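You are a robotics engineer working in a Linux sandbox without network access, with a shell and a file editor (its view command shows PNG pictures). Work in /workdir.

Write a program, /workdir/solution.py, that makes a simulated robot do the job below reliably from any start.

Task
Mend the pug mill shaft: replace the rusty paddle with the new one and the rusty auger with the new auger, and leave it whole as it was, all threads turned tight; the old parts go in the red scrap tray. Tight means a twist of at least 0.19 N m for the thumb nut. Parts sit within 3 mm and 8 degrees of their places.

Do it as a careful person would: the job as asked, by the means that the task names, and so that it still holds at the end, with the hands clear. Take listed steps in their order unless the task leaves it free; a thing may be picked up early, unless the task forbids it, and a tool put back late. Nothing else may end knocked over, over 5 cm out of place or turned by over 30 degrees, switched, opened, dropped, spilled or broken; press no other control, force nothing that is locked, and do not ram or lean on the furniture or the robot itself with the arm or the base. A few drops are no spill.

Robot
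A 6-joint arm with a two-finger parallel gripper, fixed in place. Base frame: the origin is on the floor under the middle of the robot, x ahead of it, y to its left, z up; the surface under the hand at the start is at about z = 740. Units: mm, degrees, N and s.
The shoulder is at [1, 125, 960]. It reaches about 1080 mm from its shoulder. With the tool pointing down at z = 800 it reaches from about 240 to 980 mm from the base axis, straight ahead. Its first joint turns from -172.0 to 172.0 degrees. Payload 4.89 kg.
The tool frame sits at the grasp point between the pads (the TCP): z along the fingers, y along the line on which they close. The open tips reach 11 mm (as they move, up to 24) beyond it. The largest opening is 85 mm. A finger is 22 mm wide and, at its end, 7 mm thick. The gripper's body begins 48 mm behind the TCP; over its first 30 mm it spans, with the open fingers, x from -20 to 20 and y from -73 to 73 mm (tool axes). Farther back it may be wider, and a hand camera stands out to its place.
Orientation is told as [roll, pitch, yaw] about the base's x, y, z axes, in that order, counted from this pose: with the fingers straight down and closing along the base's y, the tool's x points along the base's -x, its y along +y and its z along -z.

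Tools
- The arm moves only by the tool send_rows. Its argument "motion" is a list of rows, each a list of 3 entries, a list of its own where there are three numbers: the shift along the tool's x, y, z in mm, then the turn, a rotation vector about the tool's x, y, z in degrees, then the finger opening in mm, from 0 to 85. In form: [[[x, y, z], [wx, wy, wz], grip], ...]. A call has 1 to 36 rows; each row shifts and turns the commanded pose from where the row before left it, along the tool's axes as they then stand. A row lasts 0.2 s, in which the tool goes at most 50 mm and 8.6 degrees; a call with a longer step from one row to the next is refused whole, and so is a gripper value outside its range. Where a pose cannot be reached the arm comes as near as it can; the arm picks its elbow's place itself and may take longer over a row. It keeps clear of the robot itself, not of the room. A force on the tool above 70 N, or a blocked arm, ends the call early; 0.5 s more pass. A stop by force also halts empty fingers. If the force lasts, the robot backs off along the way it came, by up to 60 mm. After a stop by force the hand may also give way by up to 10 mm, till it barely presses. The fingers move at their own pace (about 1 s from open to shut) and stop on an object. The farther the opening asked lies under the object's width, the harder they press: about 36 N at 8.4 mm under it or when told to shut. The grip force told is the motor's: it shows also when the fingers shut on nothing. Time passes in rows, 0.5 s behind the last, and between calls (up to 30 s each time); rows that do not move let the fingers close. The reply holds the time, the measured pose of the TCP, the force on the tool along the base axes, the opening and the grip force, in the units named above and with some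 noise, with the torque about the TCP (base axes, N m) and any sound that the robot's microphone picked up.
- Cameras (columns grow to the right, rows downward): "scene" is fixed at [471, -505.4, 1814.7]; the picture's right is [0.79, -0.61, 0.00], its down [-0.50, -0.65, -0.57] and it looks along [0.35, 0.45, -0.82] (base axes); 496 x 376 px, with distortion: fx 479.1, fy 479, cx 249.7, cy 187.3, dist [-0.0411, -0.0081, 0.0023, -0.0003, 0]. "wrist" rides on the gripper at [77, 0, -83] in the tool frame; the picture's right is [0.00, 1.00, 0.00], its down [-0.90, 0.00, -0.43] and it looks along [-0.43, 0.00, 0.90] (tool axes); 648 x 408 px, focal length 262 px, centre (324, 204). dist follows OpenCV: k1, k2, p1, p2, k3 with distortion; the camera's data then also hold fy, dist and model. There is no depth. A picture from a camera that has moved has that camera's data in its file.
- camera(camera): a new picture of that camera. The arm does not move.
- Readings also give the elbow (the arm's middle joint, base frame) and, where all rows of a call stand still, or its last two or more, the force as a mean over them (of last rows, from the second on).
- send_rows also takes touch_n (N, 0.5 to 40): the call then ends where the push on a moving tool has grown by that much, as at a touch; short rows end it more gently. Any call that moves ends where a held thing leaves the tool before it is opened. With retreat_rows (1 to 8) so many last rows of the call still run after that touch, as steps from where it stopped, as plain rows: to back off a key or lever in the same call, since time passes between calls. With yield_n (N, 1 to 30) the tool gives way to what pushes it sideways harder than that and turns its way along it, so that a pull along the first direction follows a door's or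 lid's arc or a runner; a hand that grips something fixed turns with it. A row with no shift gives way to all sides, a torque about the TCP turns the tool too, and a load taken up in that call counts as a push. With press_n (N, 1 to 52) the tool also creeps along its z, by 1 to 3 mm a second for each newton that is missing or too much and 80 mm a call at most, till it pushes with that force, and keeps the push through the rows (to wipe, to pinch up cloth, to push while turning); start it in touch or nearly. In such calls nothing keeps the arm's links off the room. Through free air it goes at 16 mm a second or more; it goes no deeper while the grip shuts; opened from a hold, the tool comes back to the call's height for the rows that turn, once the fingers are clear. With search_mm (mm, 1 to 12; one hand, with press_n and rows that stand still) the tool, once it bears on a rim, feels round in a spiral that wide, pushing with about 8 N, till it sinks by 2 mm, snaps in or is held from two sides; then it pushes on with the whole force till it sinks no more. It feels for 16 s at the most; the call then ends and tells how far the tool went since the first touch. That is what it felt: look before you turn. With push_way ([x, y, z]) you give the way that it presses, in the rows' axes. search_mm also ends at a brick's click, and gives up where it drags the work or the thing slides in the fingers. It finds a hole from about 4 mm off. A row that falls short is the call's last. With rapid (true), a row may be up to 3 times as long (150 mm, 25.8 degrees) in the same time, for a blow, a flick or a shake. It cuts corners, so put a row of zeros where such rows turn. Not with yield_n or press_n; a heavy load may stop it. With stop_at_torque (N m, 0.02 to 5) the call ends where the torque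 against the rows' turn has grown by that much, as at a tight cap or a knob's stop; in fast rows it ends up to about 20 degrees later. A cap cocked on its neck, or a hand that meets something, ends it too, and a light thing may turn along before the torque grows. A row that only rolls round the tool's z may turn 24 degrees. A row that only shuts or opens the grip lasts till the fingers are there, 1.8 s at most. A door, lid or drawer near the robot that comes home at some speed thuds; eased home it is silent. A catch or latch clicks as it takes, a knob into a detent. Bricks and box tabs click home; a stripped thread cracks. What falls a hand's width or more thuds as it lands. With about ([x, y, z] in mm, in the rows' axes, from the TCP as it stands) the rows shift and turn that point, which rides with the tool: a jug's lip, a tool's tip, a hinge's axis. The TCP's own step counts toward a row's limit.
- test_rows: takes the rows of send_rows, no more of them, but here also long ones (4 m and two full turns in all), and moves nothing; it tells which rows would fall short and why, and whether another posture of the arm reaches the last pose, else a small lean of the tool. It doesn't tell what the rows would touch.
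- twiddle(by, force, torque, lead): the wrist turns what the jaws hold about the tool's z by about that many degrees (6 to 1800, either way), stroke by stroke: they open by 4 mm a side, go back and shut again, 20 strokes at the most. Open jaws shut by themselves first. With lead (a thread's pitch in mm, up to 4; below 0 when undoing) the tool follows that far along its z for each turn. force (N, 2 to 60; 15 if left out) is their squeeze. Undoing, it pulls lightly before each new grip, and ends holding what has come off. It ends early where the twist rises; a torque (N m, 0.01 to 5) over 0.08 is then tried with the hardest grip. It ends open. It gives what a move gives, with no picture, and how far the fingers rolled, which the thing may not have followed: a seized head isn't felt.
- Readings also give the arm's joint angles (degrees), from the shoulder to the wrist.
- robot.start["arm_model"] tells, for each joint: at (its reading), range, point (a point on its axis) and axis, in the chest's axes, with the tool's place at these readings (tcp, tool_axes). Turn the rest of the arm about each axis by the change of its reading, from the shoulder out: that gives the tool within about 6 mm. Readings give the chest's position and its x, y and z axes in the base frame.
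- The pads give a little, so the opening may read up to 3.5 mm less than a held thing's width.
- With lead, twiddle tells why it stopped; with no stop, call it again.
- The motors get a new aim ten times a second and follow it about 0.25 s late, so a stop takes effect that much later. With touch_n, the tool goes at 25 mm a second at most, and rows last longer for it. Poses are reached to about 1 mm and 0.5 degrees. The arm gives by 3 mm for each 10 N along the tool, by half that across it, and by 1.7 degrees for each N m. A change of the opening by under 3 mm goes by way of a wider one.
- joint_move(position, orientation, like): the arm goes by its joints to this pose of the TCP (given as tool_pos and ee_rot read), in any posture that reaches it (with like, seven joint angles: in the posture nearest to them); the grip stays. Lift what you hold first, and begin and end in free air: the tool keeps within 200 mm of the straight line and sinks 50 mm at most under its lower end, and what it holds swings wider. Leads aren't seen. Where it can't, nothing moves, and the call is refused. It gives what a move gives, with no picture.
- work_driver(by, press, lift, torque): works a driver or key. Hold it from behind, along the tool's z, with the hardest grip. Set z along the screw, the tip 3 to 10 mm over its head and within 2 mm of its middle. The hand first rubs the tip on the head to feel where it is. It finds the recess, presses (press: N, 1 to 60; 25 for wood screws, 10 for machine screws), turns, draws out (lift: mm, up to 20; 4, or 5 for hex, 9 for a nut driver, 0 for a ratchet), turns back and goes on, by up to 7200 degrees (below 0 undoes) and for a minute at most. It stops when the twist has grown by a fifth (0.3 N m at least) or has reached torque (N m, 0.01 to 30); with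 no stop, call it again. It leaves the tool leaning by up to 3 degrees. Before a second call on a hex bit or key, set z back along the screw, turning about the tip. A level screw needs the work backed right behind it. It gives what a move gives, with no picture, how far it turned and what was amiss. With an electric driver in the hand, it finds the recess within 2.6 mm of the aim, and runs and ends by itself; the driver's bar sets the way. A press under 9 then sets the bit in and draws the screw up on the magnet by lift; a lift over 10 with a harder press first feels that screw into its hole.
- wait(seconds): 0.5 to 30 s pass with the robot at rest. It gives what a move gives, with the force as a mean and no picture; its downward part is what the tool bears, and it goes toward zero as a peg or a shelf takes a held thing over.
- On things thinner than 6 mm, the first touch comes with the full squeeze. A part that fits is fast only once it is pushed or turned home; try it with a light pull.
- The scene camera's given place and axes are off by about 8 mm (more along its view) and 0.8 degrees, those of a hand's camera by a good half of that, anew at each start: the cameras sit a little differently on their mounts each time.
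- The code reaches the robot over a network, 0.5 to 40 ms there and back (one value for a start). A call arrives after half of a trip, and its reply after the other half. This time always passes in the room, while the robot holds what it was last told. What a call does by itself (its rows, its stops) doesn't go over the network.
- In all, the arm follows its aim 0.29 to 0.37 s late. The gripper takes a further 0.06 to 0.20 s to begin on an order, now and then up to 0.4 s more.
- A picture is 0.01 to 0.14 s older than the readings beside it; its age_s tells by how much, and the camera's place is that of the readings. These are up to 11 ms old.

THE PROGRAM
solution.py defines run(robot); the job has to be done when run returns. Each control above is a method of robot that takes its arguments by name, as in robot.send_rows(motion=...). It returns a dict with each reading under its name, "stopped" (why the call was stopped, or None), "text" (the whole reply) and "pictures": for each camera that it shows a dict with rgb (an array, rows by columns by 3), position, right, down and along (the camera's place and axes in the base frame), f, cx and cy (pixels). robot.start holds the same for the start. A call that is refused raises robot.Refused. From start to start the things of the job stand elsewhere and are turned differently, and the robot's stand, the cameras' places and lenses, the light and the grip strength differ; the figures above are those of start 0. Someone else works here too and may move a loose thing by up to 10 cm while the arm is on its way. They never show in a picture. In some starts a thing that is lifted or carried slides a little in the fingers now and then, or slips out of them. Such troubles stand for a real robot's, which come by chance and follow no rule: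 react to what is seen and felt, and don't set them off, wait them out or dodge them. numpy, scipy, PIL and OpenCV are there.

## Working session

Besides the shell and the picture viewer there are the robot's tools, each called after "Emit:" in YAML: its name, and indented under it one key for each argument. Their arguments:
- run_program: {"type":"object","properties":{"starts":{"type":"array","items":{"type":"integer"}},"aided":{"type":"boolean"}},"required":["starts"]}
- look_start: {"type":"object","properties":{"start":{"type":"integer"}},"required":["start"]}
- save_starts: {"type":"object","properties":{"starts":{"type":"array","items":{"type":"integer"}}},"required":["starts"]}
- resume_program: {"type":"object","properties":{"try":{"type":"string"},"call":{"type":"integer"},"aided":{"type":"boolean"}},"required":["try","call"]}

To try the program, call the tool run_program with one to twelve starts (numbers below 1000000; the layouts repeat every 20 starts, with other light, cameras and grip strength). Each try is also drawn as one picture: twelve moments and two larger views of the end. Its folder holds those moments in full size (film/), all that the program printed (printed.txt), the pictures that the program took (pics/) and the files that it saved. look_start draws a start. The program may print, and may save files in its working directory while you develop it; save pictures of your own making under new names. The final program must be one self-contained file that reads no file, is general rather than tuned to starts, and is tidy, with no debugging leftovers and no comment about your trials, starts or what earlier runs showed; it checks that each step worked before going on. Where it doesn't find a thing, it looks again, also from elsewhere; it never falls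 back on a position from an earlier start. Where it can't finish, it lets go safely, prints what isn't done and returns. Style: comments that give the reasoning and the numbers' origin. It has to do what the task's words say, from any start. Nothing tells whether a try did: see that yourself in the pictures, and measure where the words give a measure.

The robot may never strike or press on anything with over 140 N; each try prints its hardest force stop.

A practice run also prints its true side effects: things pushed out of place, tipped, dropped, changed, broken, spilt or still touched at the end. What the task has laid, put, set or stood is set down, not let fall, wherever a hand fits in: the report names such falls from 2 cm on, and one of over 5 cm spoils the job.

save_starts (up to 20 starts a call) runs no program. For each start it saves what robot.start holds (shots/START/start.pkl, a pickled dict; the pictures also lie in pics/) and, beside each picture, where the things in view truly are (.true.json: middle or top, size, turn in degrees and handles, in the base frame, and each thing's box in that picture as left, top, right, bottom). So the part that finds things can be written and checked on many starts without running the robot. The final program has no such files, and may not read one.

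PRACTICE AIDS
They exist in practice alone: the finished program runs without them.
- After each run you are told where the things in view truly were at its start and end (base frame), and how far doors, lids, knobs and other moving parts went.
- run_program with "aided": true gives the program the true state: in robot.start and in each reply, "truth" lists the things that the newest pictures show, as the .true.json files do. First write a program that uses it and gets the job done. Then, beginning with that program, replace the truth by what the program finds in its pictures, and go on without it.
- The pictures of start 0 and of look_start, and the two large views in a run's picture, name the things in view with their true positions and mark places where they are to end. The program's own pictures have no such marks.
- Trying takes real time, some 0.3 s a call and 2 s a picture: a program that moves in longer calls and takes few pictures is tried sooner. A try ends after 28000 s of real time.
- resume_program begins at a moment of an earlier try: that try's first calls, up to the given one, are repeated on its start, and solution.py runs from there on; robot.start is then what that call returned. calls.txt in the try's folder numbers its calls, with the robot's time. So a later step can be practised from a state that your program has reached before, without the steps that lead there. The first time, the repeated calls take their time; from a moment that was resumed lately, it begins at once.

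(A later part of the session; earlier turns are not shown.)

```bash
cd /workdir && wc -l src/* && cat build.sh && ls dev && cat src/e_arm.py
```

```text
  187 src/a_geom.py
  126 src/b_shapes.py
  206 src/c_view.py
  230 src/d_find.py
  280 src/e_arm.py
  294 src/f_bench.py
  638 src/g_job.py
 1961 total
#!/bin/bash
# usage: build.sh [extra dev files...]
cd /workdir; cat src/*.py "$@" > solution.py; python -c "import ast;ast.parse(open('solution.py').read())"; wc -l solution.py
all7.sh
base.py
calls.sh
crop.py
drops.py
e1.py
e2.py
e3.py
e4.py
e5.py
e6.py
flips.py
kin0.py
leaflets.pkl
lib.py
mont.py
shape_out.json
shapefit.py
show.py
t1.py
t10.py
t11.py
t12.py
t12b.py
t13.py
t14.py
t15.py
t2.py
t3.py
t4.py
t5.py
t6.py
t7.py
t8.py
t9.py
wrap.py
x1.py

# ---------------------------------------------------------------------------------------------
# The arm
# ---------------------------------------------------------------------------------------------

class Setback(Exception):
    """A step didn't work, but it may when it is begun anew."""


class Slipped(Setback):
    """The held part has left the fingers."""


class GiveUp(Exception):
    """The job can't be finished."""


class Kinematics:
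    """The six joints, elbow up and wrist down as at the start. Lengths are those of arm_model."""

    UPPER, FORE, ASIDE, WRIST, HAND = 425.0, 392.0, 134.0, 100.0, 242.0

    def __init__(self, start):
        model = start["arm_model"]
        self.origin = np.add(start["chest position"], model["point"][0])
        self.low, self.high = np.delete(model["range"], 2, axis=0).T + [[7], [-7]]
        # With the elbow or the wrist nearly straight the tool can't be steered finely, and
        # beyond 146 degrees of the fifth joint the camera meets the wrist's housing.
        self.low[2], self.low[4], self.high[4] = 13, 20, 143
        self.barred = []  # postures that the robot has turned down

    def allows(self, q):
        """Whether these angles are in range and keep the upper arm off the robot's body.

        The first joint's ends depend on the second. They lie within what test_rows accepts, and
        bound a convex region, so a straight way between two allowed postures is allowed too."""
        least = np.interp(q[1], (-20, 55), (-90, -118))
        most = np.interp(q[1], (-25, -15, 0, 10), (25, 60, 105, 115))
        return ((q > self.low).all() and (q < self.high).all() and least < q[0] < most
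                and all(np.abs(q - other)[:5].max() > 4 for other in self.barred))

    def joints(self, tool):
        """The joint angles for a pose of the tool, or None if it is out of range."""
        wrist = tool[:3, 3] - self.HAND * tool[:3, 2] - self.origin
        radius = np.hypot(*wrist[:2])
        if radius < 300:  # nearer in, the hand would meet the robot's own stand
            return None
        first = bearing(wrist) - np.degrees(np.arcsin(self.ASIDE / radius))
        out, side = heading(first), heading(first + 90)
        link = np.cross(tool[:3, 2], side)
        link /= np.linalg.norm(link) + 1e-9
        end = wrist - self.WRIST * link
        far, high = end @ out, end[2]
        bend = (far ** 2 + high ** 2 - self.UPPER ** 2 - self.FORE ** 2) / (2 * self.UPPER * self.FORE)
        if abs(bend) > 1:
            return None
        third = np.arccos(bend)
        second = np.arctan2(far, high) - np.arctan2(self.FORE * np.sin(third), self.UPPER + self.FORE * bend)
        q = np.degrees([0, second, third, second + third + np.arctan2(link[2], link @ out),
                        np.arccos(np.clip(tool[:3, 2] @ side, -1, 1)),
                        np.arctan2(link @ tool[:3, 1], -link @ tool[:3, 0])])
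        q[0], q[3] = wrap(first), wrap(q[3] - 100) + 100
        return q if self.allows(q) else None

    def behind(self, tool):
        """The pose from which the hand comes along its z: 70 mm back, or less at the end of its reach."""
        poses = [tool @ pose(-UP * back) for back in (70, 55, 40)]
        return next((frame for frame in poses if self.joints(frame) is not None), poses[-1])

    def links(self, q):
        """The tool's pose, and the points between which the arm's links run from the elbow on."""
        out, side = heading(q[0]), heading(q[0] + 90)

        def way(angle):
            return np.sin(np.radians(angle)) * out + np.cos(np.radians(angle)) * UP

        elbow = self.origin + self.UPPER * way(q[1])
        end = elbow + self.FORE * way(q[1] + q[2])
        link = way(q[1] + q[2] - q[3] + 90)
        wrist = end + self.ASIDE * side + self.WRIST * link
        z = rot(-link * q[4]) @ side
        x = rot(z * q[5]) @ -link
        return (pose(wrist + self.HAND * z, np.array([x, np.cross(z, x), z]).T),
                np.array([elbow, end, end + self.ASIDE * side, wrist, wrist + 50 * z]))


class Arm:
    """Sends rows, and keeps the commanded pose (`aim`) and the latest readings (`at` is the pose)."""

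    SIDEWAYS_GIVE = 0.15  # mm a newton, across the tool

    def __init__(self, robot):
        self.robot = robot
        self.kinematics = Kinematics(robot.start)
        self.read(robot.start)
        self.aim, self.asked, self.held_width = self.at, min(self.opening, 85.0), None

    def read(self, reply):
        axes = Rotation.from_euler("xyz", reply["ee_rot"], degrees=True).as_matrix() @ TOOL_DOWN
        self.at = pose(reply["tool_pos"], axes)
        self.q = np.delete(reply["joint angles"], 2)
        self.force = np.array(reply.get("mean force", reply["contact_force"]))
        self.moment, self.opening = np.array(reply["moment"]), reply["width"]

    def follow(self, poses, **options):
        """Go through the poses, one a row. True if it got there, False if a touch or force ended it."""
        for first in range(0, len(poses), 36):
            chunk = poses[first:first + 36]
            steps = [inv(a) @ b for a, b in zip([self.aim, *chunk], chunk)]
            rows = [[step[:3, 3].round(4).tolist(), rotvec(step).round(4).tolist(), float(self.asked)]
                    for step in steps]
            try:
                reply = self.robot.send_rows(motion=rows, **options)
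            except self.robot.Refused as refusal:
                raise Setback("the robot refused a move") from refusal
            self.read(reply)
            short = "out of reach" in reply["text"]
            self.aim = self.at if reply["stopped"] or short else chunk[-1]
            if self.held_width is not None and self.opening < self.held_width - 6:
                self.held_width = None
                raise Slipped("it left the fingers")
            if short:
                self.kinematics.barred.append(self.q)
                raise Setback("the arm fell short of a pose")
            if reply["stopped"]:
                return False
        return True

    def line(self, target, step=12.0, turn=4.0, **options):
        """Go straight to a pose, by at most `step` mm and `turn` degrees a row."""
        start = self.aim
        distance, angle = apart(start, target)
        count = int(max(distance / step, angle / turn)) + 1
        shift, spin = target[:3, 3] - start[:3, 3], rotvec(inv(start) @ target)
        return self.follow([pose(start[:3, 3] + s * shift, start[:3, :3] @ rot(s * spin))
                            for s in np.arange(1, count + 1) / count], **options)

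    def settle(self, target, within=0.5, **options):
        """Take out the 1 to 3 mm by which the arm misses its aim after a move."""
        for _ in range(4):
            miss = self.at[:3, 3] - target[:3, 3]
            if np.hypot(*miss[:2]) < within and abs(miss[2]) < 1 and apart(self.at, target)[1] < 0.6:
                break
            self.aim = self.at
            self.line(target, **options)
        self.aim = self.at

    def feel(self, rows=3):
        """The mean force on the tool at rest."""
        self.follow([self.aim] * rows)
        return self.force

    def open(self, opening):
        self.held_width = None
        if abs(opening - self.asked) > 0.1:
            self.asked = opening
            self.follow([self.aim])

    def shut(self, width):
        """Grip with the full force. True if something of about this width is between the pads."""
        self.asked = width - 14  # enough for the full force, but empty fingers don't close on the shaft
        self.follow([self.aim])
        if abs(self.opening - width) > 2:
            self.feel()  # the fingers are sometimes late
        # The pads give by up to 3.5 mm.
        self.held_width = self.opening if -4.5 < self.opening - width < 3 else None
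        return self.held_width is not None

    def roll(self, angle, pitch=0.0, turn=23.5, **options):
        """Turn about the tool's z, by at most `turn` a row, advancing by `pitch` mm a full turn."""
        count = int(abs(angle) / turn) + 1
        return self.follow([self.aim @ upright(UP * pitch * a / 360, a)
                            for a in angle * np.arange(1, count + 1) / count], **options)


class Room:
    """What the arm has to keep clear of: the table, and points on the surfaces of the things."""

    LINK_RADIUS = 62  # the wrist's housings, with their caps

    def __init__(self, kinematics, table, bodies, step=6):
        self.kinematics, self.table = kinematics, table
        self.points = np.vstack([np.empty((0, 3))] + [apply(frame, mesh.cloud(16 if mesh is LEAFLET else step))
                                                      for mesh, frame in bodies])

    def gap(self, frame, boxes, most=60.0):
        """The least distance, up to `most`, of the things from boxes given in that frame."""
        local = apply(inv(frame), self.points)
        local = local[((local > boxes.min((0, 1)) - most) & (local < boxes.max((0, 1)) + most)).all(1), None]
        outside = np.maximum(np.maximum(boxes[:, 0] - local, local - boxes[:, 1]), 0)
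        return np.sqrt((outside ** 2).sum(2).min(initial=most ** 2))

    def part_gap(self, kind, frame, most=60.0):
        """The same for a part, leaving out what it stands on. The auger and the nut count as drums."""
        local = apply(inv(frame), self.points)
        local = local[self.points[:, 2] > kind.lowest(frame) + 2]
        outside = np.maximum(np.maximum(kind.low - local, local - kind.high), 0)
        if kind is not PADDLE_KIND:
            outside[:, 0], outside[:, 1] = np.maximum(np.hypot(*local[:, :2].T) - kind.high[0], 0), 0
        return np.sqrt((outside ** 2).sum(1).min(initial=most ** 2))

    def table_gap(self, tool, boxes):
        """The room under the hand. The table's level is known well, so it counts twice, and the
        finger tips count only when they are within 1 mm."""
        lowest = tool[2, 3] + (boxes * tool[2, :3]).min(1).sum(1) - self.table
        return 2 * lowest[4:].min() if lowest[:4].min() > 1 else 0.0

    def clearance(self, tool, opening, load=None, q=None):
        """The room round the arm, the hand and its load (kind, pose in the tool), or -1 out of reach."""
        q = self.kinematics.joints(tool) if q is None else q
        if q is None:
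            return -1.0
        boxes = hand_boxes(opening)
        gaps = [self.gap(tool, boxes), self.table_gap(tool, boxes)]
        joints = self.kinematics.links(q)[1]
        balls = np.vstack([np.linspace(a, b, n) for a, b, n in zip(joints, joints[1:], (9, 3, 3, 2))])
        gaps.append(balls[:, 2].min() - self.table - self.LINK_RADIUS)
        gaps.append(cdist(balls, self.points[::3]).min(initial=np.inf) - self.LINK_RADIUS)
        if load is not None:
            kind, frame = load[0], tool @ load[1]
            gaps.append(self.gap(frame, np.array([[kind.low, kind.high]])))
            gaps.append(kind.lowest(frame) - self.table)
        return min(gaps)

    def leg(self, a, b):
        """Joint angles, row by row, from a to b: gently off and gently to a halt."""
        samples = [self.kinematics.links(q)[0] for q in np.linspace(a, b, 7)]
        # A row may go 50 mm and 8.6 degrees; the easing runs 4/3 of the mean pace in the middle.
        rows = max(max(d / 46, angle / 8) for d, angle in map(apart, samples, samples[1:])) * 6
        count = int(rows * 4 / 3) + 2
        middles = (np.arange(count) + 0.5) / count
        pace = np.minimum(1, 4 * np.minimum(middles, 1 - middles))
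        return list(a + np.outer(np.cumsum(pace) / pace.sum(), b - a))

    def over(self, tool, height):
        """Joint angles for the tool raised to that height, and drawn in or swung ahead as far as it takes."""
        outward = bearing(tool[:3, 3])
        for swing, back in sorted(itertools.product(range(0, 25, 6), range(0, 301, 20)), key=lambda w: 10 * w[0] + w[1]):
            raised = shifted(tool, UP * max(0, height - tool[2, 3]) - back * heading(outward))
            q = self.kinematics.joints(upright((0, 0, 0), -np.sign(outward) * swing) @ raised)
            if q is not None:
                return q
        return None

    def exits(self, tool, other):
        """Ways to leave a pose for another, each a list of stops: at once, nearly level, or upwards."""
        towards = bearing(other[:3, 3] - tool[:3, 3])
        stops = [self.kinematics.joints(shifted(tool, 150 * heading(towards + veer) + 25 * UP))
                 for veer in (0, -40, 40)]
        stops += [self.over(tool, self.table + height) for height in (130, 220, 310, 400)]
        return [[]] + [[q] for q in stops if q is not None]

    def route(self, start, goal, opening, load=None):
        """Tool poses, row by row, of a free way from the joint angles `start` to a pose, or None."""
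        end = self.kinematics.joints(goal)
        if end is None:
            return None
        here = self.kinematics.links(start)[0]
        ends = [(here, self.clearance(here, opening, load, start)), (goal, self.clearance(goal, opening, load))]

        def free(q, growth):
            # 30 mm all round, for the arm cuts corners; less only where the two ends have less.
            tool = self.kinematics.links(q)[0]
            wanted = min([30] + [0.8 * gap - 1 + growth * apart(tool, frame)[0] for frame, gap in ends])
            allowed = self.kinematics.allows(q) or np.abs(q - start)[:5].max() < 5
            return allowed and self.clearance(tool, opening, load, q) >= wanted

        def length(stops):
            # The higher the way, the more it counts: a part that slips out should not fall far.
            places = np.array([self.kinematics.links(q)[0][:3, 3] for q in stops])
            heights = (places[1:, 2] + places[:-1, 2]) / 2 - self.table
            return (np.linalg.norm(np.diff(places, axis=0), axis=1) + 30) @ (heights + 50)

        pairs = itertools.product(self.exits(here, goal), self.exits(goal, here))
        ways = sorted(([start, *first, *last, end] for first, last in pairs), key=length)
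        for growth, stops in itertools.product((0.12, 0.015), ways):
            rows = [q for a, b in zip(stops, stops[1:]) if np.abs(a - b).max() > 0.3 for q in self.leg(a, b)]
            if all(free(q, growth) for q in rows[::4] + rows):
                return [self.kinematics.links(q)[0] for q in rows]
        return None
```

```bash
cd /workdir && cat src/a_geom.py src/b_shapes.py src/f_bench.py
```

```text
"""Mends the pug mill shaft.

The shaft carries four paddles, an auger and a thumb nut, one on top of the other. The program
measures it with the hand's camera, undoes the nut, and takes the parts off down to the rusty paddle:
rusty ones go into the scrap tray, good ones wait on the table. Then it builds the stack up again with
the new parts, tightens the nut by the measured torque, and looks the work over.

Things are found by fitting their shapes to the edges in pictures. Each step is chosen from what is
known at that moment, so a part that has slipped or been moved is simply looked for and taken again.
"""
import collections
import contextlib
import functools
import itertools

import cv2
import numpy as np
from scipy import ndimage
from scipy.spatial.distance import cdist
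from scipy.spatial.transform import Rotation

# ---------------------------------------------------------------------------------------------
# Poses: 4 x 4 matrices, mm and degrees
# ---------------------------------------------------------------------------------------------

UP = np.array([0.0, 0.0, 1.0])
TOOL_DOWN = np.diag([-1.0, 1.0, -1.0])  # the tool's axes at roll = pitch = yaw = 0


def rot(vector):
    return Rotation.from_rotvec(np.array(vector, float), degrees=True).as_matrix()


def rotvec(matrix):
    return Rotation.from_matrix(matrix[:3, :3]).as_rotvec(degrees=True)


def pose(place=(0, 0, 0), axes=None):
    result = np.eye(4)
    result[:3, 3] = place
    if axes is not None:
        result[:3, :3] = axes
    return result


def upright(place, yaw):
    return pose(place, rot([0, 0, yaw]))


def inv(frame):
    return pose(-frame[:3, :3].T @ frame[:3, 3], frame[:3, :3].T)


def apply(frame, points):
    return np.asarray(points, float) @ frame[:3, :3].T + frame[:3, 3]


def shifted(frame, by):
    return pose(frame[:3, 3] + by, frame[:3, :3])


def apart(a, b):
    """Distance and angle between two poses."""
    return np.linalg.norm(a[:3, 3] - b[:3, 3]), np.linalg.norm(rotvec(inv(a) @ b))


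def wrap(angle, period=360.0):
    return (angle + period / 2) % period - period / 2


def bearing(vector):
    return np.degrees(np.arctan2(vector[1], vector[0]))


def heading(angle):
    return np.array([np.cos(np.radians(angle)), np.sin(np.radians(angle)), 0.0])


def yaw_of(frame):
    return bearing(frame[:2, 0])


def tilt_of(frame):
    return np.degrees(np.arccos(np.clip(frame[2, 2], -1, 1)))


def tool_axes(yaw, lean):
    """Fingers down, then swung by `lean` towards the heading `yaw`; the camera goes under."""
    return rot([0, 0, yaw]) @ rot([0, -lean, 0]) @ TOOL_DOWN


# ---------------------------------------------------------------------------------------------
# Shapes, measured on close pictures. Each has its origin in the middle of its foot, z up.
# ---------------------------------------------------------------------------------------------

class Mesh:
    """Closed solids, each given as a row of outlines with equally many corners."""

    def __init__(self, *solids):
        corners, faces = [], []
        for rings in solids:
            rings = np.array(rings, float)
            count, n = rings.shape[:2]
            looped = np.allclose(rings[0], rings[-1])
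            index = np.arange(count * n).reshape(count, n)
            if looped:
                index[-1] = index[0]
            a, b = index[:-1], index[1:]
            c, d = np.roll(a, -1, 1), np.roll(b, -1, 1)
            new = [np.stack(t, -1).reshape(-1, 3) for t in ((a, c, d), (a, d, b))]
            if not looped:
                for ring in (index[0, ::-1], index[-1]):
                    new.append([(ring[0], ring[k], ring[k + 1]) for k in range(1, n - 1)])
            new, points = np.vstack(new), rings.reshape(-1, 3)
            if np.linalg.det(points[new]).sum() < 0:  # a negative volume: wound inside out
                new = new[:, ::-1]
            faces.append(new + sum(map(len, corners)))
            corners.append(points)
        self.corners, self.faces = np.vstack(corners), np.vstack(faces)
        self.triangles = t = self.corners[self.faces]
        normals = np.cross(t[:, 1] - t[:, 0], t[:, 2] - t[:, 0])
        self.normals = normals / np.linalg.norm(normals, axis=1, keepdims=True)
        sides = {}
        for k, face in enumerate(self.faces.tolist()):
            for edge in zip(face, face[1:] + face[:1]):
                sides.setdefault(tuple(sorted(edge)), []).append(k)
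        edges, sides = np.array(list(sides)), np.array(list(sides.values()))
        bend = (self.normals[sides[:, 0]] * self.normals[sides[:, 1]]).sum(1)
        real = bend < 0.9999
        self.edges, self.sides, self.sharp = edges[real], sides[real], bend[real] < 0.75
        self.clouds = {}

    def outline(self, eye):
        """The edges that show from `eye`, unless hidden: silhouettes and creases."""
        front = ((eye - self.triangles[:, 0]) * self.normals).sum(1)[self.sides] > 0
        return self.edges[(front[:, 0] != front[:, 1]) | (self.sharp & front[:, 0])]

    def hides(self, eye, points, slack=1.5):
        """Which points lie over `slack` mm behind a face, as seen from `eye`."""
        t = self.triangles - eye
        depth = (t[:, 0] * self.normals).sum(1)
        front = depth < 0
        rays = points - eye
        rays = rays * (1 - slack / np.linalg.norm(rays, axis=1, keepdims=True))
        hit = rays @ self.normals[front].T < depth[front]
        for k in range(3):
            hit &= rays @ np.cross(t[front, k], t[front, (k + 1) % 3]).T <= 0
        return hit.any(1)

    def cloud(self, step):
        """Points all over the surface, about `step` apart."""
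        if step not in self.clouds:
            points = []
            for a, b, c in self.triangles:
                n = int(1.5 * max(np.linalg.norm(b - a), np.linalg.norm(c - a)) / step) + 1
                i, j = np.triu_indices(n + 1)
                points.append(a + np.outer(i, b - a) / n + np.outer(n - j, c - a) / n)
            points = np.vstack([self.corners] + points)
            self.clouds[step] = points[np.unique(np.round(points / step), axis=0, return_index=True)[1]]
        return self.clouds[step]


def circle(radius, z, n=32):
    a = np.arange(n) * 2 * np.pi / n
    return np.stack([radius * np.cos(a), radius * np.sin(a), np.full(n, z)], 1)


def square(half, z, n=32):
    ring = circle(1.0, z, n)
    ring[:, :2] *= half / np.abs(ring[:, :2]).max(1, keepdims=True)
    return ring


def oblong(half_x, half_y, z):
    return np.array([[half_x, half_y, z], [-half_x, half_y, z], [-half_x, -half_y, z], [half_x, -half_y, z]])


def rounded(half, radius, z):
    """An oblong with rounded corners."""
    arcs = [heading(corner + angle) for corner in range(0, 360, 90) for angle in (0, 30, 60, 90)]
    return np.repeat(oblong(*(half - radius), z), 4, axis=0) + radius * np.array(arcs)


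def box(low, high):
    middle, half = (np.add(high, low)) / 2, np.subtract(high, low) / 2
    return [oblong(half[0], half[1], side * half[2]) + middle for side in (-1, 1)]


HUB = 18.0  # radius of the hubs and of the nut
PADDLE_HEIGHT, AUGER_HEIGHT, NUT_HEIGHT = 28.0, 54.0, 17.0
# Heights on the shaft, over the table.
FIRST_PADDLE = 40.0
PADDLES = 4
AUGER_FOOT = FIRST_PADDLE + PADDLES * PADDLE_HEIGHT
NUT_FOOT = AUGER_FOOT + AUGER_HEIGHT + 0.5
SQUARE_TOP, STUD_TOP = 198.0, 226.0
THREAD_PITCH, THREAD_RUN = 1.25, 7.5  # M8; the nut is free after six turns
TRAY_HALF, TRAY_RIM, TRAY_FLOOR = np.array([93.0, 88.0]), 30.0, 4.0


def hub(height, bore):
    radius = HUB - 0.1
    return [circle(radius, 0), circle(radius, height), square(bore, height), square(bore, 0), circle(radius, 0)]


def blade(turn):
    """A flat plate, pitched by 30 degrees; its half width at four distances from the axis."""
    frame = pose([0, 0, PADDLE_HEIGHT / 2], rot([0, 0, turn]) @ rot([30, 0, 0]))
    return [apply(frame, oblong(half, 2.65, x)[:, [2, 0, 1]])
            for x, half in ((14, 9.1), (48, 13.9), (61, 13.9), (65.8, 10))]


def flight(turn):
    """Half a turn of a screw, 3 mm thick, that rises by 24 mm."""
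    section = oblong(14.5, 1.4, 0)[:, [0, 2, 1]] + [31.5, 0, 0]
    return [apply(upright([0, 0, 5 + 24 * s], turn + 180 * s), section) for s in np.linspace(0, 1, 17)]


def turned(*profile):
    return [circle(radius, z) for radius, z in profile]


PADDLE = Mesh(hub(PADDLE_HEIGHT, 9.1), blade(0), blade(180))
AUGER = Mesh(hub(AUGER_HEIGHT, 9.1), flight(0), flight(180))
NUT = Mesh(turned((4.6, 0), (8, 0), (8, 3), (17.55, 3), (17.55, NUT_HEIGHT), (4.6, NUT_HEIGHT), (4.6, 0)))
STAND = Mesh(box([-70, -70, 0], [70, 70, 8.5]), turned((27, 8), (27, 30)), turned((19, 29), (19, FIRST_PADDLE)),
             [oblong(7.9, 7.9, 39), oblong(7.9, 7.9, SQUARE_TOP), oblong(5.6, 5.6, 204)],
             [circle(3.6, 203, 16), circle(3.6, STUD_TOP - 0.5, 16)])
TRAY = Mesh([rounded(TRAY_HALF - inset, 7 - inset / 2, z)
             for inset, z in ((2, 0), (0, TRAY_RIM), (5, 9), (6, 6.5), (8, 4.6), (11, TRAY_FLOOR))])
# The leaflet is a folded card: an A3 face that leans back, along y, by 30 degrees, over a flat foot.
LEAFLET_TOP = np.array([0.0, 149.0, 260.0])
LEAFLET = Mesh([oblong(212, 1, 0), oblong(212, 1, 0) + LEAFLET_TOP], box([-212, 2, 0], [212, 193, 1.5]))


def finger_tip(opening):
    """How far the tips reach beyond the TCP: they swing on 57 mm links, from 11 to 24 mm."""
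    return np.sqrt(57.2 ** 2 - (opening / 2 - 5.6) ** 2) - 32.6


def hand_boxes(opening):
    """Low and high corners, in tool axes, of boxes that cover the hand. The pads come first."""
    h, tip = opening / 2, finger_tip(opening)
    finger = np.array([[(-11, h, tip - 38), (11, h + 7.5, tip)],
                       [(-8, h + 7, tip - 45), (8, h + 14, tip - 4)],
                       [(-20, h + 1, tip - 60), (20, h + 16, tip - 39)],
                       [(-15, h + 10, tip - 72), (15, h + 32, tip - 46)],
                       [(-20, 0.55 * h, -100), (20, 60 + 0.3 * h, tip - 58)]])
    other = finger.copy()
    other[:, :, 1] = -finger[:, ::-1, 1]
    body = [[(-22, -40, -100), (22, 40, -56)],      # palm
            [(-38, -38, -190), (38, 38, -90)],      # motor and force sensor
            [(-56, -21, -119), (-30, 21, -82)],     # box on the back of the hand
            [(36, -8, -126), (72, 8, -100)],        # camera's stalk
            [(65, -22, -113), (99, 22, -92)],       # camera: it is tilted, so two boxes
            [(72, -22, -95), (92, 22, -79)]]
    return np.vstack([np.stack([finger, other], 1).reshape(-1, 2, 3), body])


def hub_grip(yaw, lean, floor):
    """The tool's pose, in a round part's axes, with the pads' lowest corner `floor` over its foot.

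    The part's axis runs through the pads' middle at no lean, and through that corner at 45 degrees."""
    axes, side = tool_axes(yaw, lean), 1 if lean >= 0 else -1
    corner = floor * UP - heading(yaw) * side * 11 * (1 - abs(lean) / 45)
    return pose(corner - axes @ [11 * side, 0, finger_tip(2 * HUB)], axes)


class Kind:
    """A shape, the turn after which it looks the same, and its grips as (cost, tool pose)."""

    def __init__(self, mesh, period, grips=()):
        self.mesh, self.period, self.grips = mesh, period, list(grips)
        self.low, self.high = mesh.corners.min(0), mesh.corners.max(0)
        self.middle = (self.low + self.high) / 2
        self.radius = (self.high - self.middle).max()

    def lowest(self, frame):
        return apply(frame, self.mesh.corners)[:, 2].min()

    def sits_at(self, frame, seat):
        """Whether a pose is within 2.5 mm and 7 degrees of a place; the task allows 3 and 8."""
        turn = wrap(yaw_of(frame) - yaw_of(seat), self.period) if self.period else 0.0
        return apart(frame, seat)[0] < 2.5 and np.hypot(turn, tilt_of(frame)) < 7


# A paddle sits 100 mm and more below the top of the shaft, and the palm is only 56 mm behind
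# the TCP. So the hand leans out of the shaft's way, along a blade, which lies between the fingers.
LEANING_GRIP = hub_grip(0, 42, 3)
PADDLE_KIND = Kind(PADDLE, 180, [(abs(lean - 42) / 4 + abs(skew) / 4, hub_grip(yaw + skew, lean, 3))
                                 for yaw in (0, 180) for skew in (0, -15, 15) for lean in (42, 47, 20, 0, -20)])
# The auger is held above its flights (30.5 mm). A lean helps only to reach farther out.
AUGER_KIND = Kind(AUGER, 180, [(abs(lean) / 15 + (yaw % 90 != 0) + (yaw % 180 != 0) / 2, hub_grip(yaw, lean, 33))
                               for yaw in range(0, 360, 30) for lean in (0, 15, 30, 45, -30)])
NUT_KIND = Kind(NUT, 0, [(abs(lean) / 15, hub_grip(yaw, lean, 2.5))
                         for yaw in range(0, 360, 20) for lean in (0, 20, 35, 45, -30)])
TRAY_KIND, LEAFLET_KIND, STAND_KIND = Kind(TRAY, 180), Kind(LEAFLET, 360), Kind(STAND, 90)


class Thing:
    def __init__(self, name, kind, colour):
        self.name, self.kind, self.colour = name, kind, colour
        self.pose = None     # where it was last seen, or is thought to have got to
        self.lost = True     # it has to be looked for
        self.fallen = False  # it may lie any way up
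        self.seen = None     # the last close picture of it

    def stands_at(self, frame):
        self.pose, self.lost, self.fallen = frame, False, tilt_of(frame) > 8

    @property
    def middle(self):
        return apply(self.pose, self.kind.middle)


# ---------------------------------------------------------------------------------------------
# Looking about
# ---------------------------------------------------------------------------------------------

CAMERA, GAZE = np.array([77.0, 0.0, -83.0]), np.array([-0.43, 0.0, 0.90])  # in tool axes, from the task


class Bench:
    """What is known of the things, and the looking that keeps it up to date."""

    def __init__(self, robot):
        self.robot, self.arm = robot, Arm(robot)
        self.table = 740.0      # as the task tells it; the survey measures it
        self.mount = np.eye(4)  # how the hand's camera is off its told pose
        self.grey = None        # the table's colour in that camera
        self.plans = []         # pictures from above, to tell where there is table
        self.stand = Thing("shaft", STAND_KIND, "steel")
        self.leaflet = Thing("leaflet", LEAFLET_KIND, "white")
        self.tray = Thing("scrap tray", TRAY_KIND, "red")
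        self.nut = Thing("thumb nut", NUT_KIND, "brass")
        self.new_paddle = Thing("new paddle", PADDLE_KIND, "steel")
        self.old_paddle = Thing("rusty paddle", PADDLE_KIND, "rust")
        self.new_auger = Thing("new auger", AUGER_KIND, "blue")
        self.old_auger = Thing("rusty auger", AUGER_KIND, "rust")
        self.good_paddles = [Thing("good paddle", PADDLE_KIND, "steel") for _ in range(PADDLES - 1)]
        self.movable = [self.tray, self.new_auger, self.old_auger, self.nut, self.old_paddle,
                        *self.good_paddles, self.new_paddle]
        self.stack = []                        # the parts on the shaft, from the lowest up
        self.held = None                       # the part in the fingers
        self.in_hand = self.as_gripped = None  # its pose in the tool: as last seen, and at first

    def bodies(self, *but, guessed=False):
        return [(thing.kind.mesh, thing.pose) for thing in [self.stand, self.leaflet, *self.movable]
                if thing.pose is not None and (guessed or not thing.lost) and thing not in (self.held, *but)]

    def room(self, *but):
        return Room(self.arm.kinematics, self.table, self.bodies(*but, guessed=True))

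    def loose(self):
        return [thing for thing in self.movable if thing not in (self.held, *self.stack)]

    def on_shaft(self, height):
        return self.stand.pose[:3, 3] + UP * height

    def off_shaft(self, point):
        return np.hypot(*(point - self.on_shaft(0))[:2])

    def seat(self, level):
        return self.stand.pose @ stack_seats()[level]

    def way_to(self, goal):
        arm = self.arm
        start = arm.kinematics.joints(arm.aim)
        load = None if self.held is None else (self.held.kind, self.in_hand)
        return self.room().route(arm.q if start is None else start, goal, arm.opening, load)

    def travel(self, goal):
        rows = self.way_to(goal)
        if rows is None:
            raise Setback("there is no free way for the arm")
        if not self.arm.follow(rows):
            raise Setback("the arm met something on its way")

    def picture(self):
        """A picture from the hand. A held part may have slid, so its pose is measured in it."""
        arm = self.arm
        arm.feel(1)  # a picture is up to 0.14 s older than its pose, so let the arm come to rest
        picture = self.robot.camera(camera="wrist")["pictures"]["wrist"]
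        view = View(picture, arm.at, arm.opening, self.mount, self.grey)
        if self.held is not None:
            kind = self.held.kind
            in_hand, score = best(fit_in_hand(view, kind, guess) for guess in (self.as_gripped, self.in_hand))
            if score > POSSIBLE:
                self.in_hand = in_hand
            view.free &= ~view.covered_by([(kind.mesh, view.tool @ self.in_hand)])
        return view

    def look_at(self, target, distance, lean=-10, turn=0, unlike=None, but=()):
        """A picture of a point from as near to this lean, and this turn from the outward heading, as
        the arm can get. With `unlike`, from a direction that differs from that view's by 35 degrees."""
        room, bodies = self.room(), self.bodies(*but)

        def viewpoints():
            for yaw, tilt, farther in sorted(
                    itertools.product(range(-165, 181, 15), range(-40, 51, 10), (1.0, 1.4, 2.0)),
                    key=lambda way: abs(wrap(way[0] - turn)) / 3 + abs(way[1] - lean) + 100 * way[2]):
                axes = tool_axes(bearing(target) + yaw, tilt)
                eye = target - axes @ GAZE * distance * farther
                tool = pose(eye - axes @ CAMERA, axes)
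                new = unlike is None or unlike.eye[:3, 2] @ axes @ GAZE < np.cos(np.radians(35))
                if new and room.clearance(tool, self.arm.opening) > 30 and not hidden(eye, [target], bodies)[0]:
                    yield tool

        for goal in itertools.islice(viewpoints(), 12):
            if self.way_to(goal) is not None:
                self.travel(goal)
                return self.picture()
        raise Setback("there is no place to look from")

    def side_views(self, ways=((-45, 45), (45, 45))):
        """Pictures of the whole shaft, each from a (turn, lean)."""
        return [self.look_at(self.on_shaft(150), 250, lean, turn, but=[self.stand, *self.movable])
                for turn, lean in ways]

    def overview(self, place, turn=0):
        """A picture of the table round a place, from 130 mm above the tallest thing; None out of reach."""
        spot = place - 110 * heading(bearing(place) + turn)  # the camera looks ahead of the hand
        tool = pose([*spot[:2], self.table + LEAFLET_TOP[2] + 130], tool_axes(bearing(place) + turn, 0))
        q = self.room().over(tool, tool[2, 3])
        if q is None:
            return None
        self.travel(self.arm.kinematics.links(q)[0])
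        return self.picture()

    def find_shaft(self):
        """Find the shaft roughly: where the start's pictures suggest it, else all round the robot."""
        start = self.robot.start["pictures"]
        hints = [spot_shaft(View(start[camera]), self.table) for camera in ("scene", "wrist")]
        sweep = [750 * heading(angle) for angle in (0, 45, 90, -45, -90)]
        for place in [hint for hint in hints if hint is not None] + sweep:
            view = self.overview(place)
            spot = None if view is None else spot_shaft(view, self.table)
            if spot is not None and np.hypot(*(spot - place)[:2]) > 100:
                view = self.overview(spot)
                spot = None if view is None else spot_shaft(view, self.table)
            if spot is None:
                continue
            (frame, _), score = best(fit_shaft([view], upright(spot, yaw), self.mount, WIDE[1:], free_mount=False)
                                     for yaw in range(0, 180, 15))
            if score > SURE:
                self.stand.stands_at(frame)
                return view
        raise Setback("the shaft isn't to be seen")

    def stack_up(self, rusty):
        """Enter the parts of the whole shaft, with the rusty paddle at that level."""
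        self.stack = [*self.good_paddles, self.old_auger, self.nut]
        self.stack.insert(rusty, self.old_paddle)
        for level, thing in enumerate(self.stack):
            thing.stands_at(self.seat(level))

    def note_leaflet(self, views):
        frame, score = find_leaflet(views, self.leaflet, self.on_shaft(0))
        if score > 0.2:  # a doubtful card is better kept clear of as well
            self.leaflet.stands_at(frame)

    def survey(self):
        """Measure the shaft from all sides, which also tells how the camera sits, and find the rest."""
        self.arm.open(85.0)
        first = self.find_shaft()
        self.grey = first.grey
        self.stack_up(0)
        self.note_leaflet([View(self.robot.start["pictures"]["scene"]), first])
        views = [first, *self.side_views(((-120, 15), (-45, 45), (45, 45), (120, 15)))]
        (frame, mount), score = fit_shaft(views, self.stand.pose, self.mount, (10, 8, 6, 4, 3, 2, 1.5, 1, 0.8))
        if score < SURE:
            raise Setback("the pictures of the shaft don't agree")
        self.stand.pose, self.mount, self.table = frame, mount, frame[2, 3]
        whole = whole_shaft(frame)
        rust = [colour_share(views, self.old_paddle, whole[k][1], whole[:k] + whole[k + 1:])
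                for k in range(1, PADDLES + 1)]
        if max(rust) < 0.5:
            raise Setback("no paddle looks rusty")
        self.stack_up(int(np.argmax(rust)))
        self.note_leaflet(views)
        nearer = self.overview(self.on_shaft(0) - 200 * heading(bearing(self.on_shaft(0))))
        self.plans = [view for view in (first, nearer) if view is not None]
        for view in self.plans:
            self.refresh(view)
        for view in self.plans:  # there is table under the loose things, too
            view.busy &= ~view.covered_by(self.bodies(self.stand, self.leaflet, *self.stack))

    def confirm(self, view, thing):
        """The pose of an upright thing at its last place or within a push of it (100 mm), or None."""
        others = self.bodies(thing)
        found = [refine([view], thing, thing.pose, LYING, FINE, others)]
        if found[0][1] < SURE + 0.1:
            found += search(view, thing, thing.middle, 130, thing.pose[2, 3], others)
        found = [fit for fit in found if fit[1] > SURE and seen_share(view, thing, fit[0], others) > 0.5]
        return best(found)[0] if found else None

    def refresh(self, view):
        """Follow the loose things that this picture shows: someone may have moved them."""
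        for thing in self.loose():
            others = self.bodies(thing)
            if thing.pose is None:
                for frame, score in search(view, thing, self.on_shaft(0), 450, self.table, others)[:1]:
                    if score > SURE + 0.05:
                        thing.stands_at(frame)
            elif (not thing.fallen and seen_share(view, thing, thing.pose, others) > 0.25
                  and view.steepness(thing.middle) > 25):
                frame = self.confirm(view, thing)
                if frame is not None:
                    thing.stands_at(frame)
                elif thing is self.tray and colour_share([view], thing, thing.pose, others) < 0.8:
                    thing.lost = True

    def sightings(self, thing):
        """Places where the thing may be: its last one, then what pictures from all over suggest."""
        last = self.on_shaft(0) if thing.pose is None else thing.middle
        if not thing.lost:
            yield thing.pose
        outward = bearing(self.on_shaft(0))
        stops = [(last, 0), None] + [(self.on_shaft(0) + 260 * heading(outward + angle), turn)
                                     for angle, turn in ((75, -60), (180, 0), (-75, 60))]
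        tried = []
        for stop in stops:
            if stop is None:
                view = View(self.robot.camera(camera="scene")["pictures"]["scene"])
            else:
                view = self.overview(*stop)
                if view is None:
                    continue
                self.refresh(view)
            for frame, score in search(view, thing, last, 700, self.table, self.bodies(thing), thing.fallen):
                middle = apply(frame, thing.kind.middle)
                if score > POSSIBLE and all(np.linalg.norm(middle - other) > 50 for other in tried):
                    tried.append(middle)
                    yield frame

    def inspect(self, thing):
        """The pose, any way up, from the last close picture and one more; None if the thing isn't there."""
        first, others = thing.seen, self.bodies(thing)
        found = search(first, thing, thing.middle, 80, self.table, others, any_way_up=True)[:6]
        if not found or found[0][1] < POSSIBLE:
            return None
        thing.pose = found[0][0]
        thing.seen = self.look_at(thing.middle, 190 + thing.kind.radius, 30, unlike=first, but=self.loose())
        found += search(thing.seen, thing, thing.middle, 30, self.table, others, any_way_up=True)[:6]
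        fits = [refine([first, thing.seen], thing, guess, ANYHOW, WIDE[1:], others)
                for frame, _ in found for guess in (frame, flipped(thing.kind, frame))]

        def merit(fit):
            # Nothing sinks into the table. And upside down, the nut shows all the edges of an upright
            # one besides its collar, so it wins a tie.
            sunk = max(0, self.table - 1 - thing.kind.lowest(fit[0]))
            return fit[1] - 0.04 * sunk + 0.08 * (thing is self.nut and tilt_of(fit[0]) > 160)

        frame, score = max(fits, key=merit)
        if thing.kind is PADDLE_KIND and frame[2, 2] < 0:  # a paddle is the same either way up
            frame = flipped(thing.kind, frame)
        return levelled(thing.kind, frame, self.table) if score > SURE else None

    def seek_on_table(self, thing):
        last = thing.pose
        for guess in self.sightings(thing):
            thing.pose, thing.lost = guess, True
            thing.seen = self.look_at(thing.middle, 190 + thing.kind.radius, but=self.loose())
            self.refresh(thing.seen)
            frame = None if thing.fallen else self.confirm(thing.seen, thing)
            if frame is None and thing is not self.tray:
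                frame = self.inspect(thing)
            if frame is not None:
                thing.stands_at(frame)
                return True
            thing.pose, thing.lost = last, True
        return False

    def seek_on_shaft(self, thing):
        """Look whether a part sits or hangs on the shaft. One that has come to its place joins the stack."""
        if thing is self.tray or self.nut in self.stack:
            return False
        views, seat = self.side_views(), self.seat(len(self.stack))
        frame, score = search_shaft(views, thing, seat, self.table, self.bodies(thing))
        if score < SURE:
            return False
        if thing is self.nut:  # it rests anywhere on its thread
            seat = shifted(seat, UP * np.clip(frame[2, 3] - seat[2, 3], 0, THREAD_RUN))
        if thing.kind.sits_at(frame, seat):
            self.stack.append(thing)
            frame = seat
        thing.stands_at(frame)
        thing.seen = views[-1]
        return True

    def locate(self, thing):
        """Find a loose thing, wherever it has got to, and measure it from close by."""
        if self.held is None:
            self.arm.open(85.0)
        ways = [self.seek_on_table, self.seek_on_shaft]
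        # A slip is told a little late, when the hand has gone on by some 50 mm.
        if thing.pose is not None and self.off_shaft(thing.middle) < (70 if thing.lost else 30):
            ways.reverse()
            thing.lost = True
        if not any(seek(thing) for seek in ways):
            thing.lost, thing.fallen = True, thing is not self.tray
            raise Setback(f"the {thing.name} isn't to be seen")

    def sits_right(self, views, thing):
        """Whether these pictures show a part of the stack where it should be."""
        frame, score = refine(views, thing, thing.pose, THREADED, FINE, self.bodies(thing))
        return score > POSSIBLE and thing.kind.sits_at(frame, thing.pose)
```

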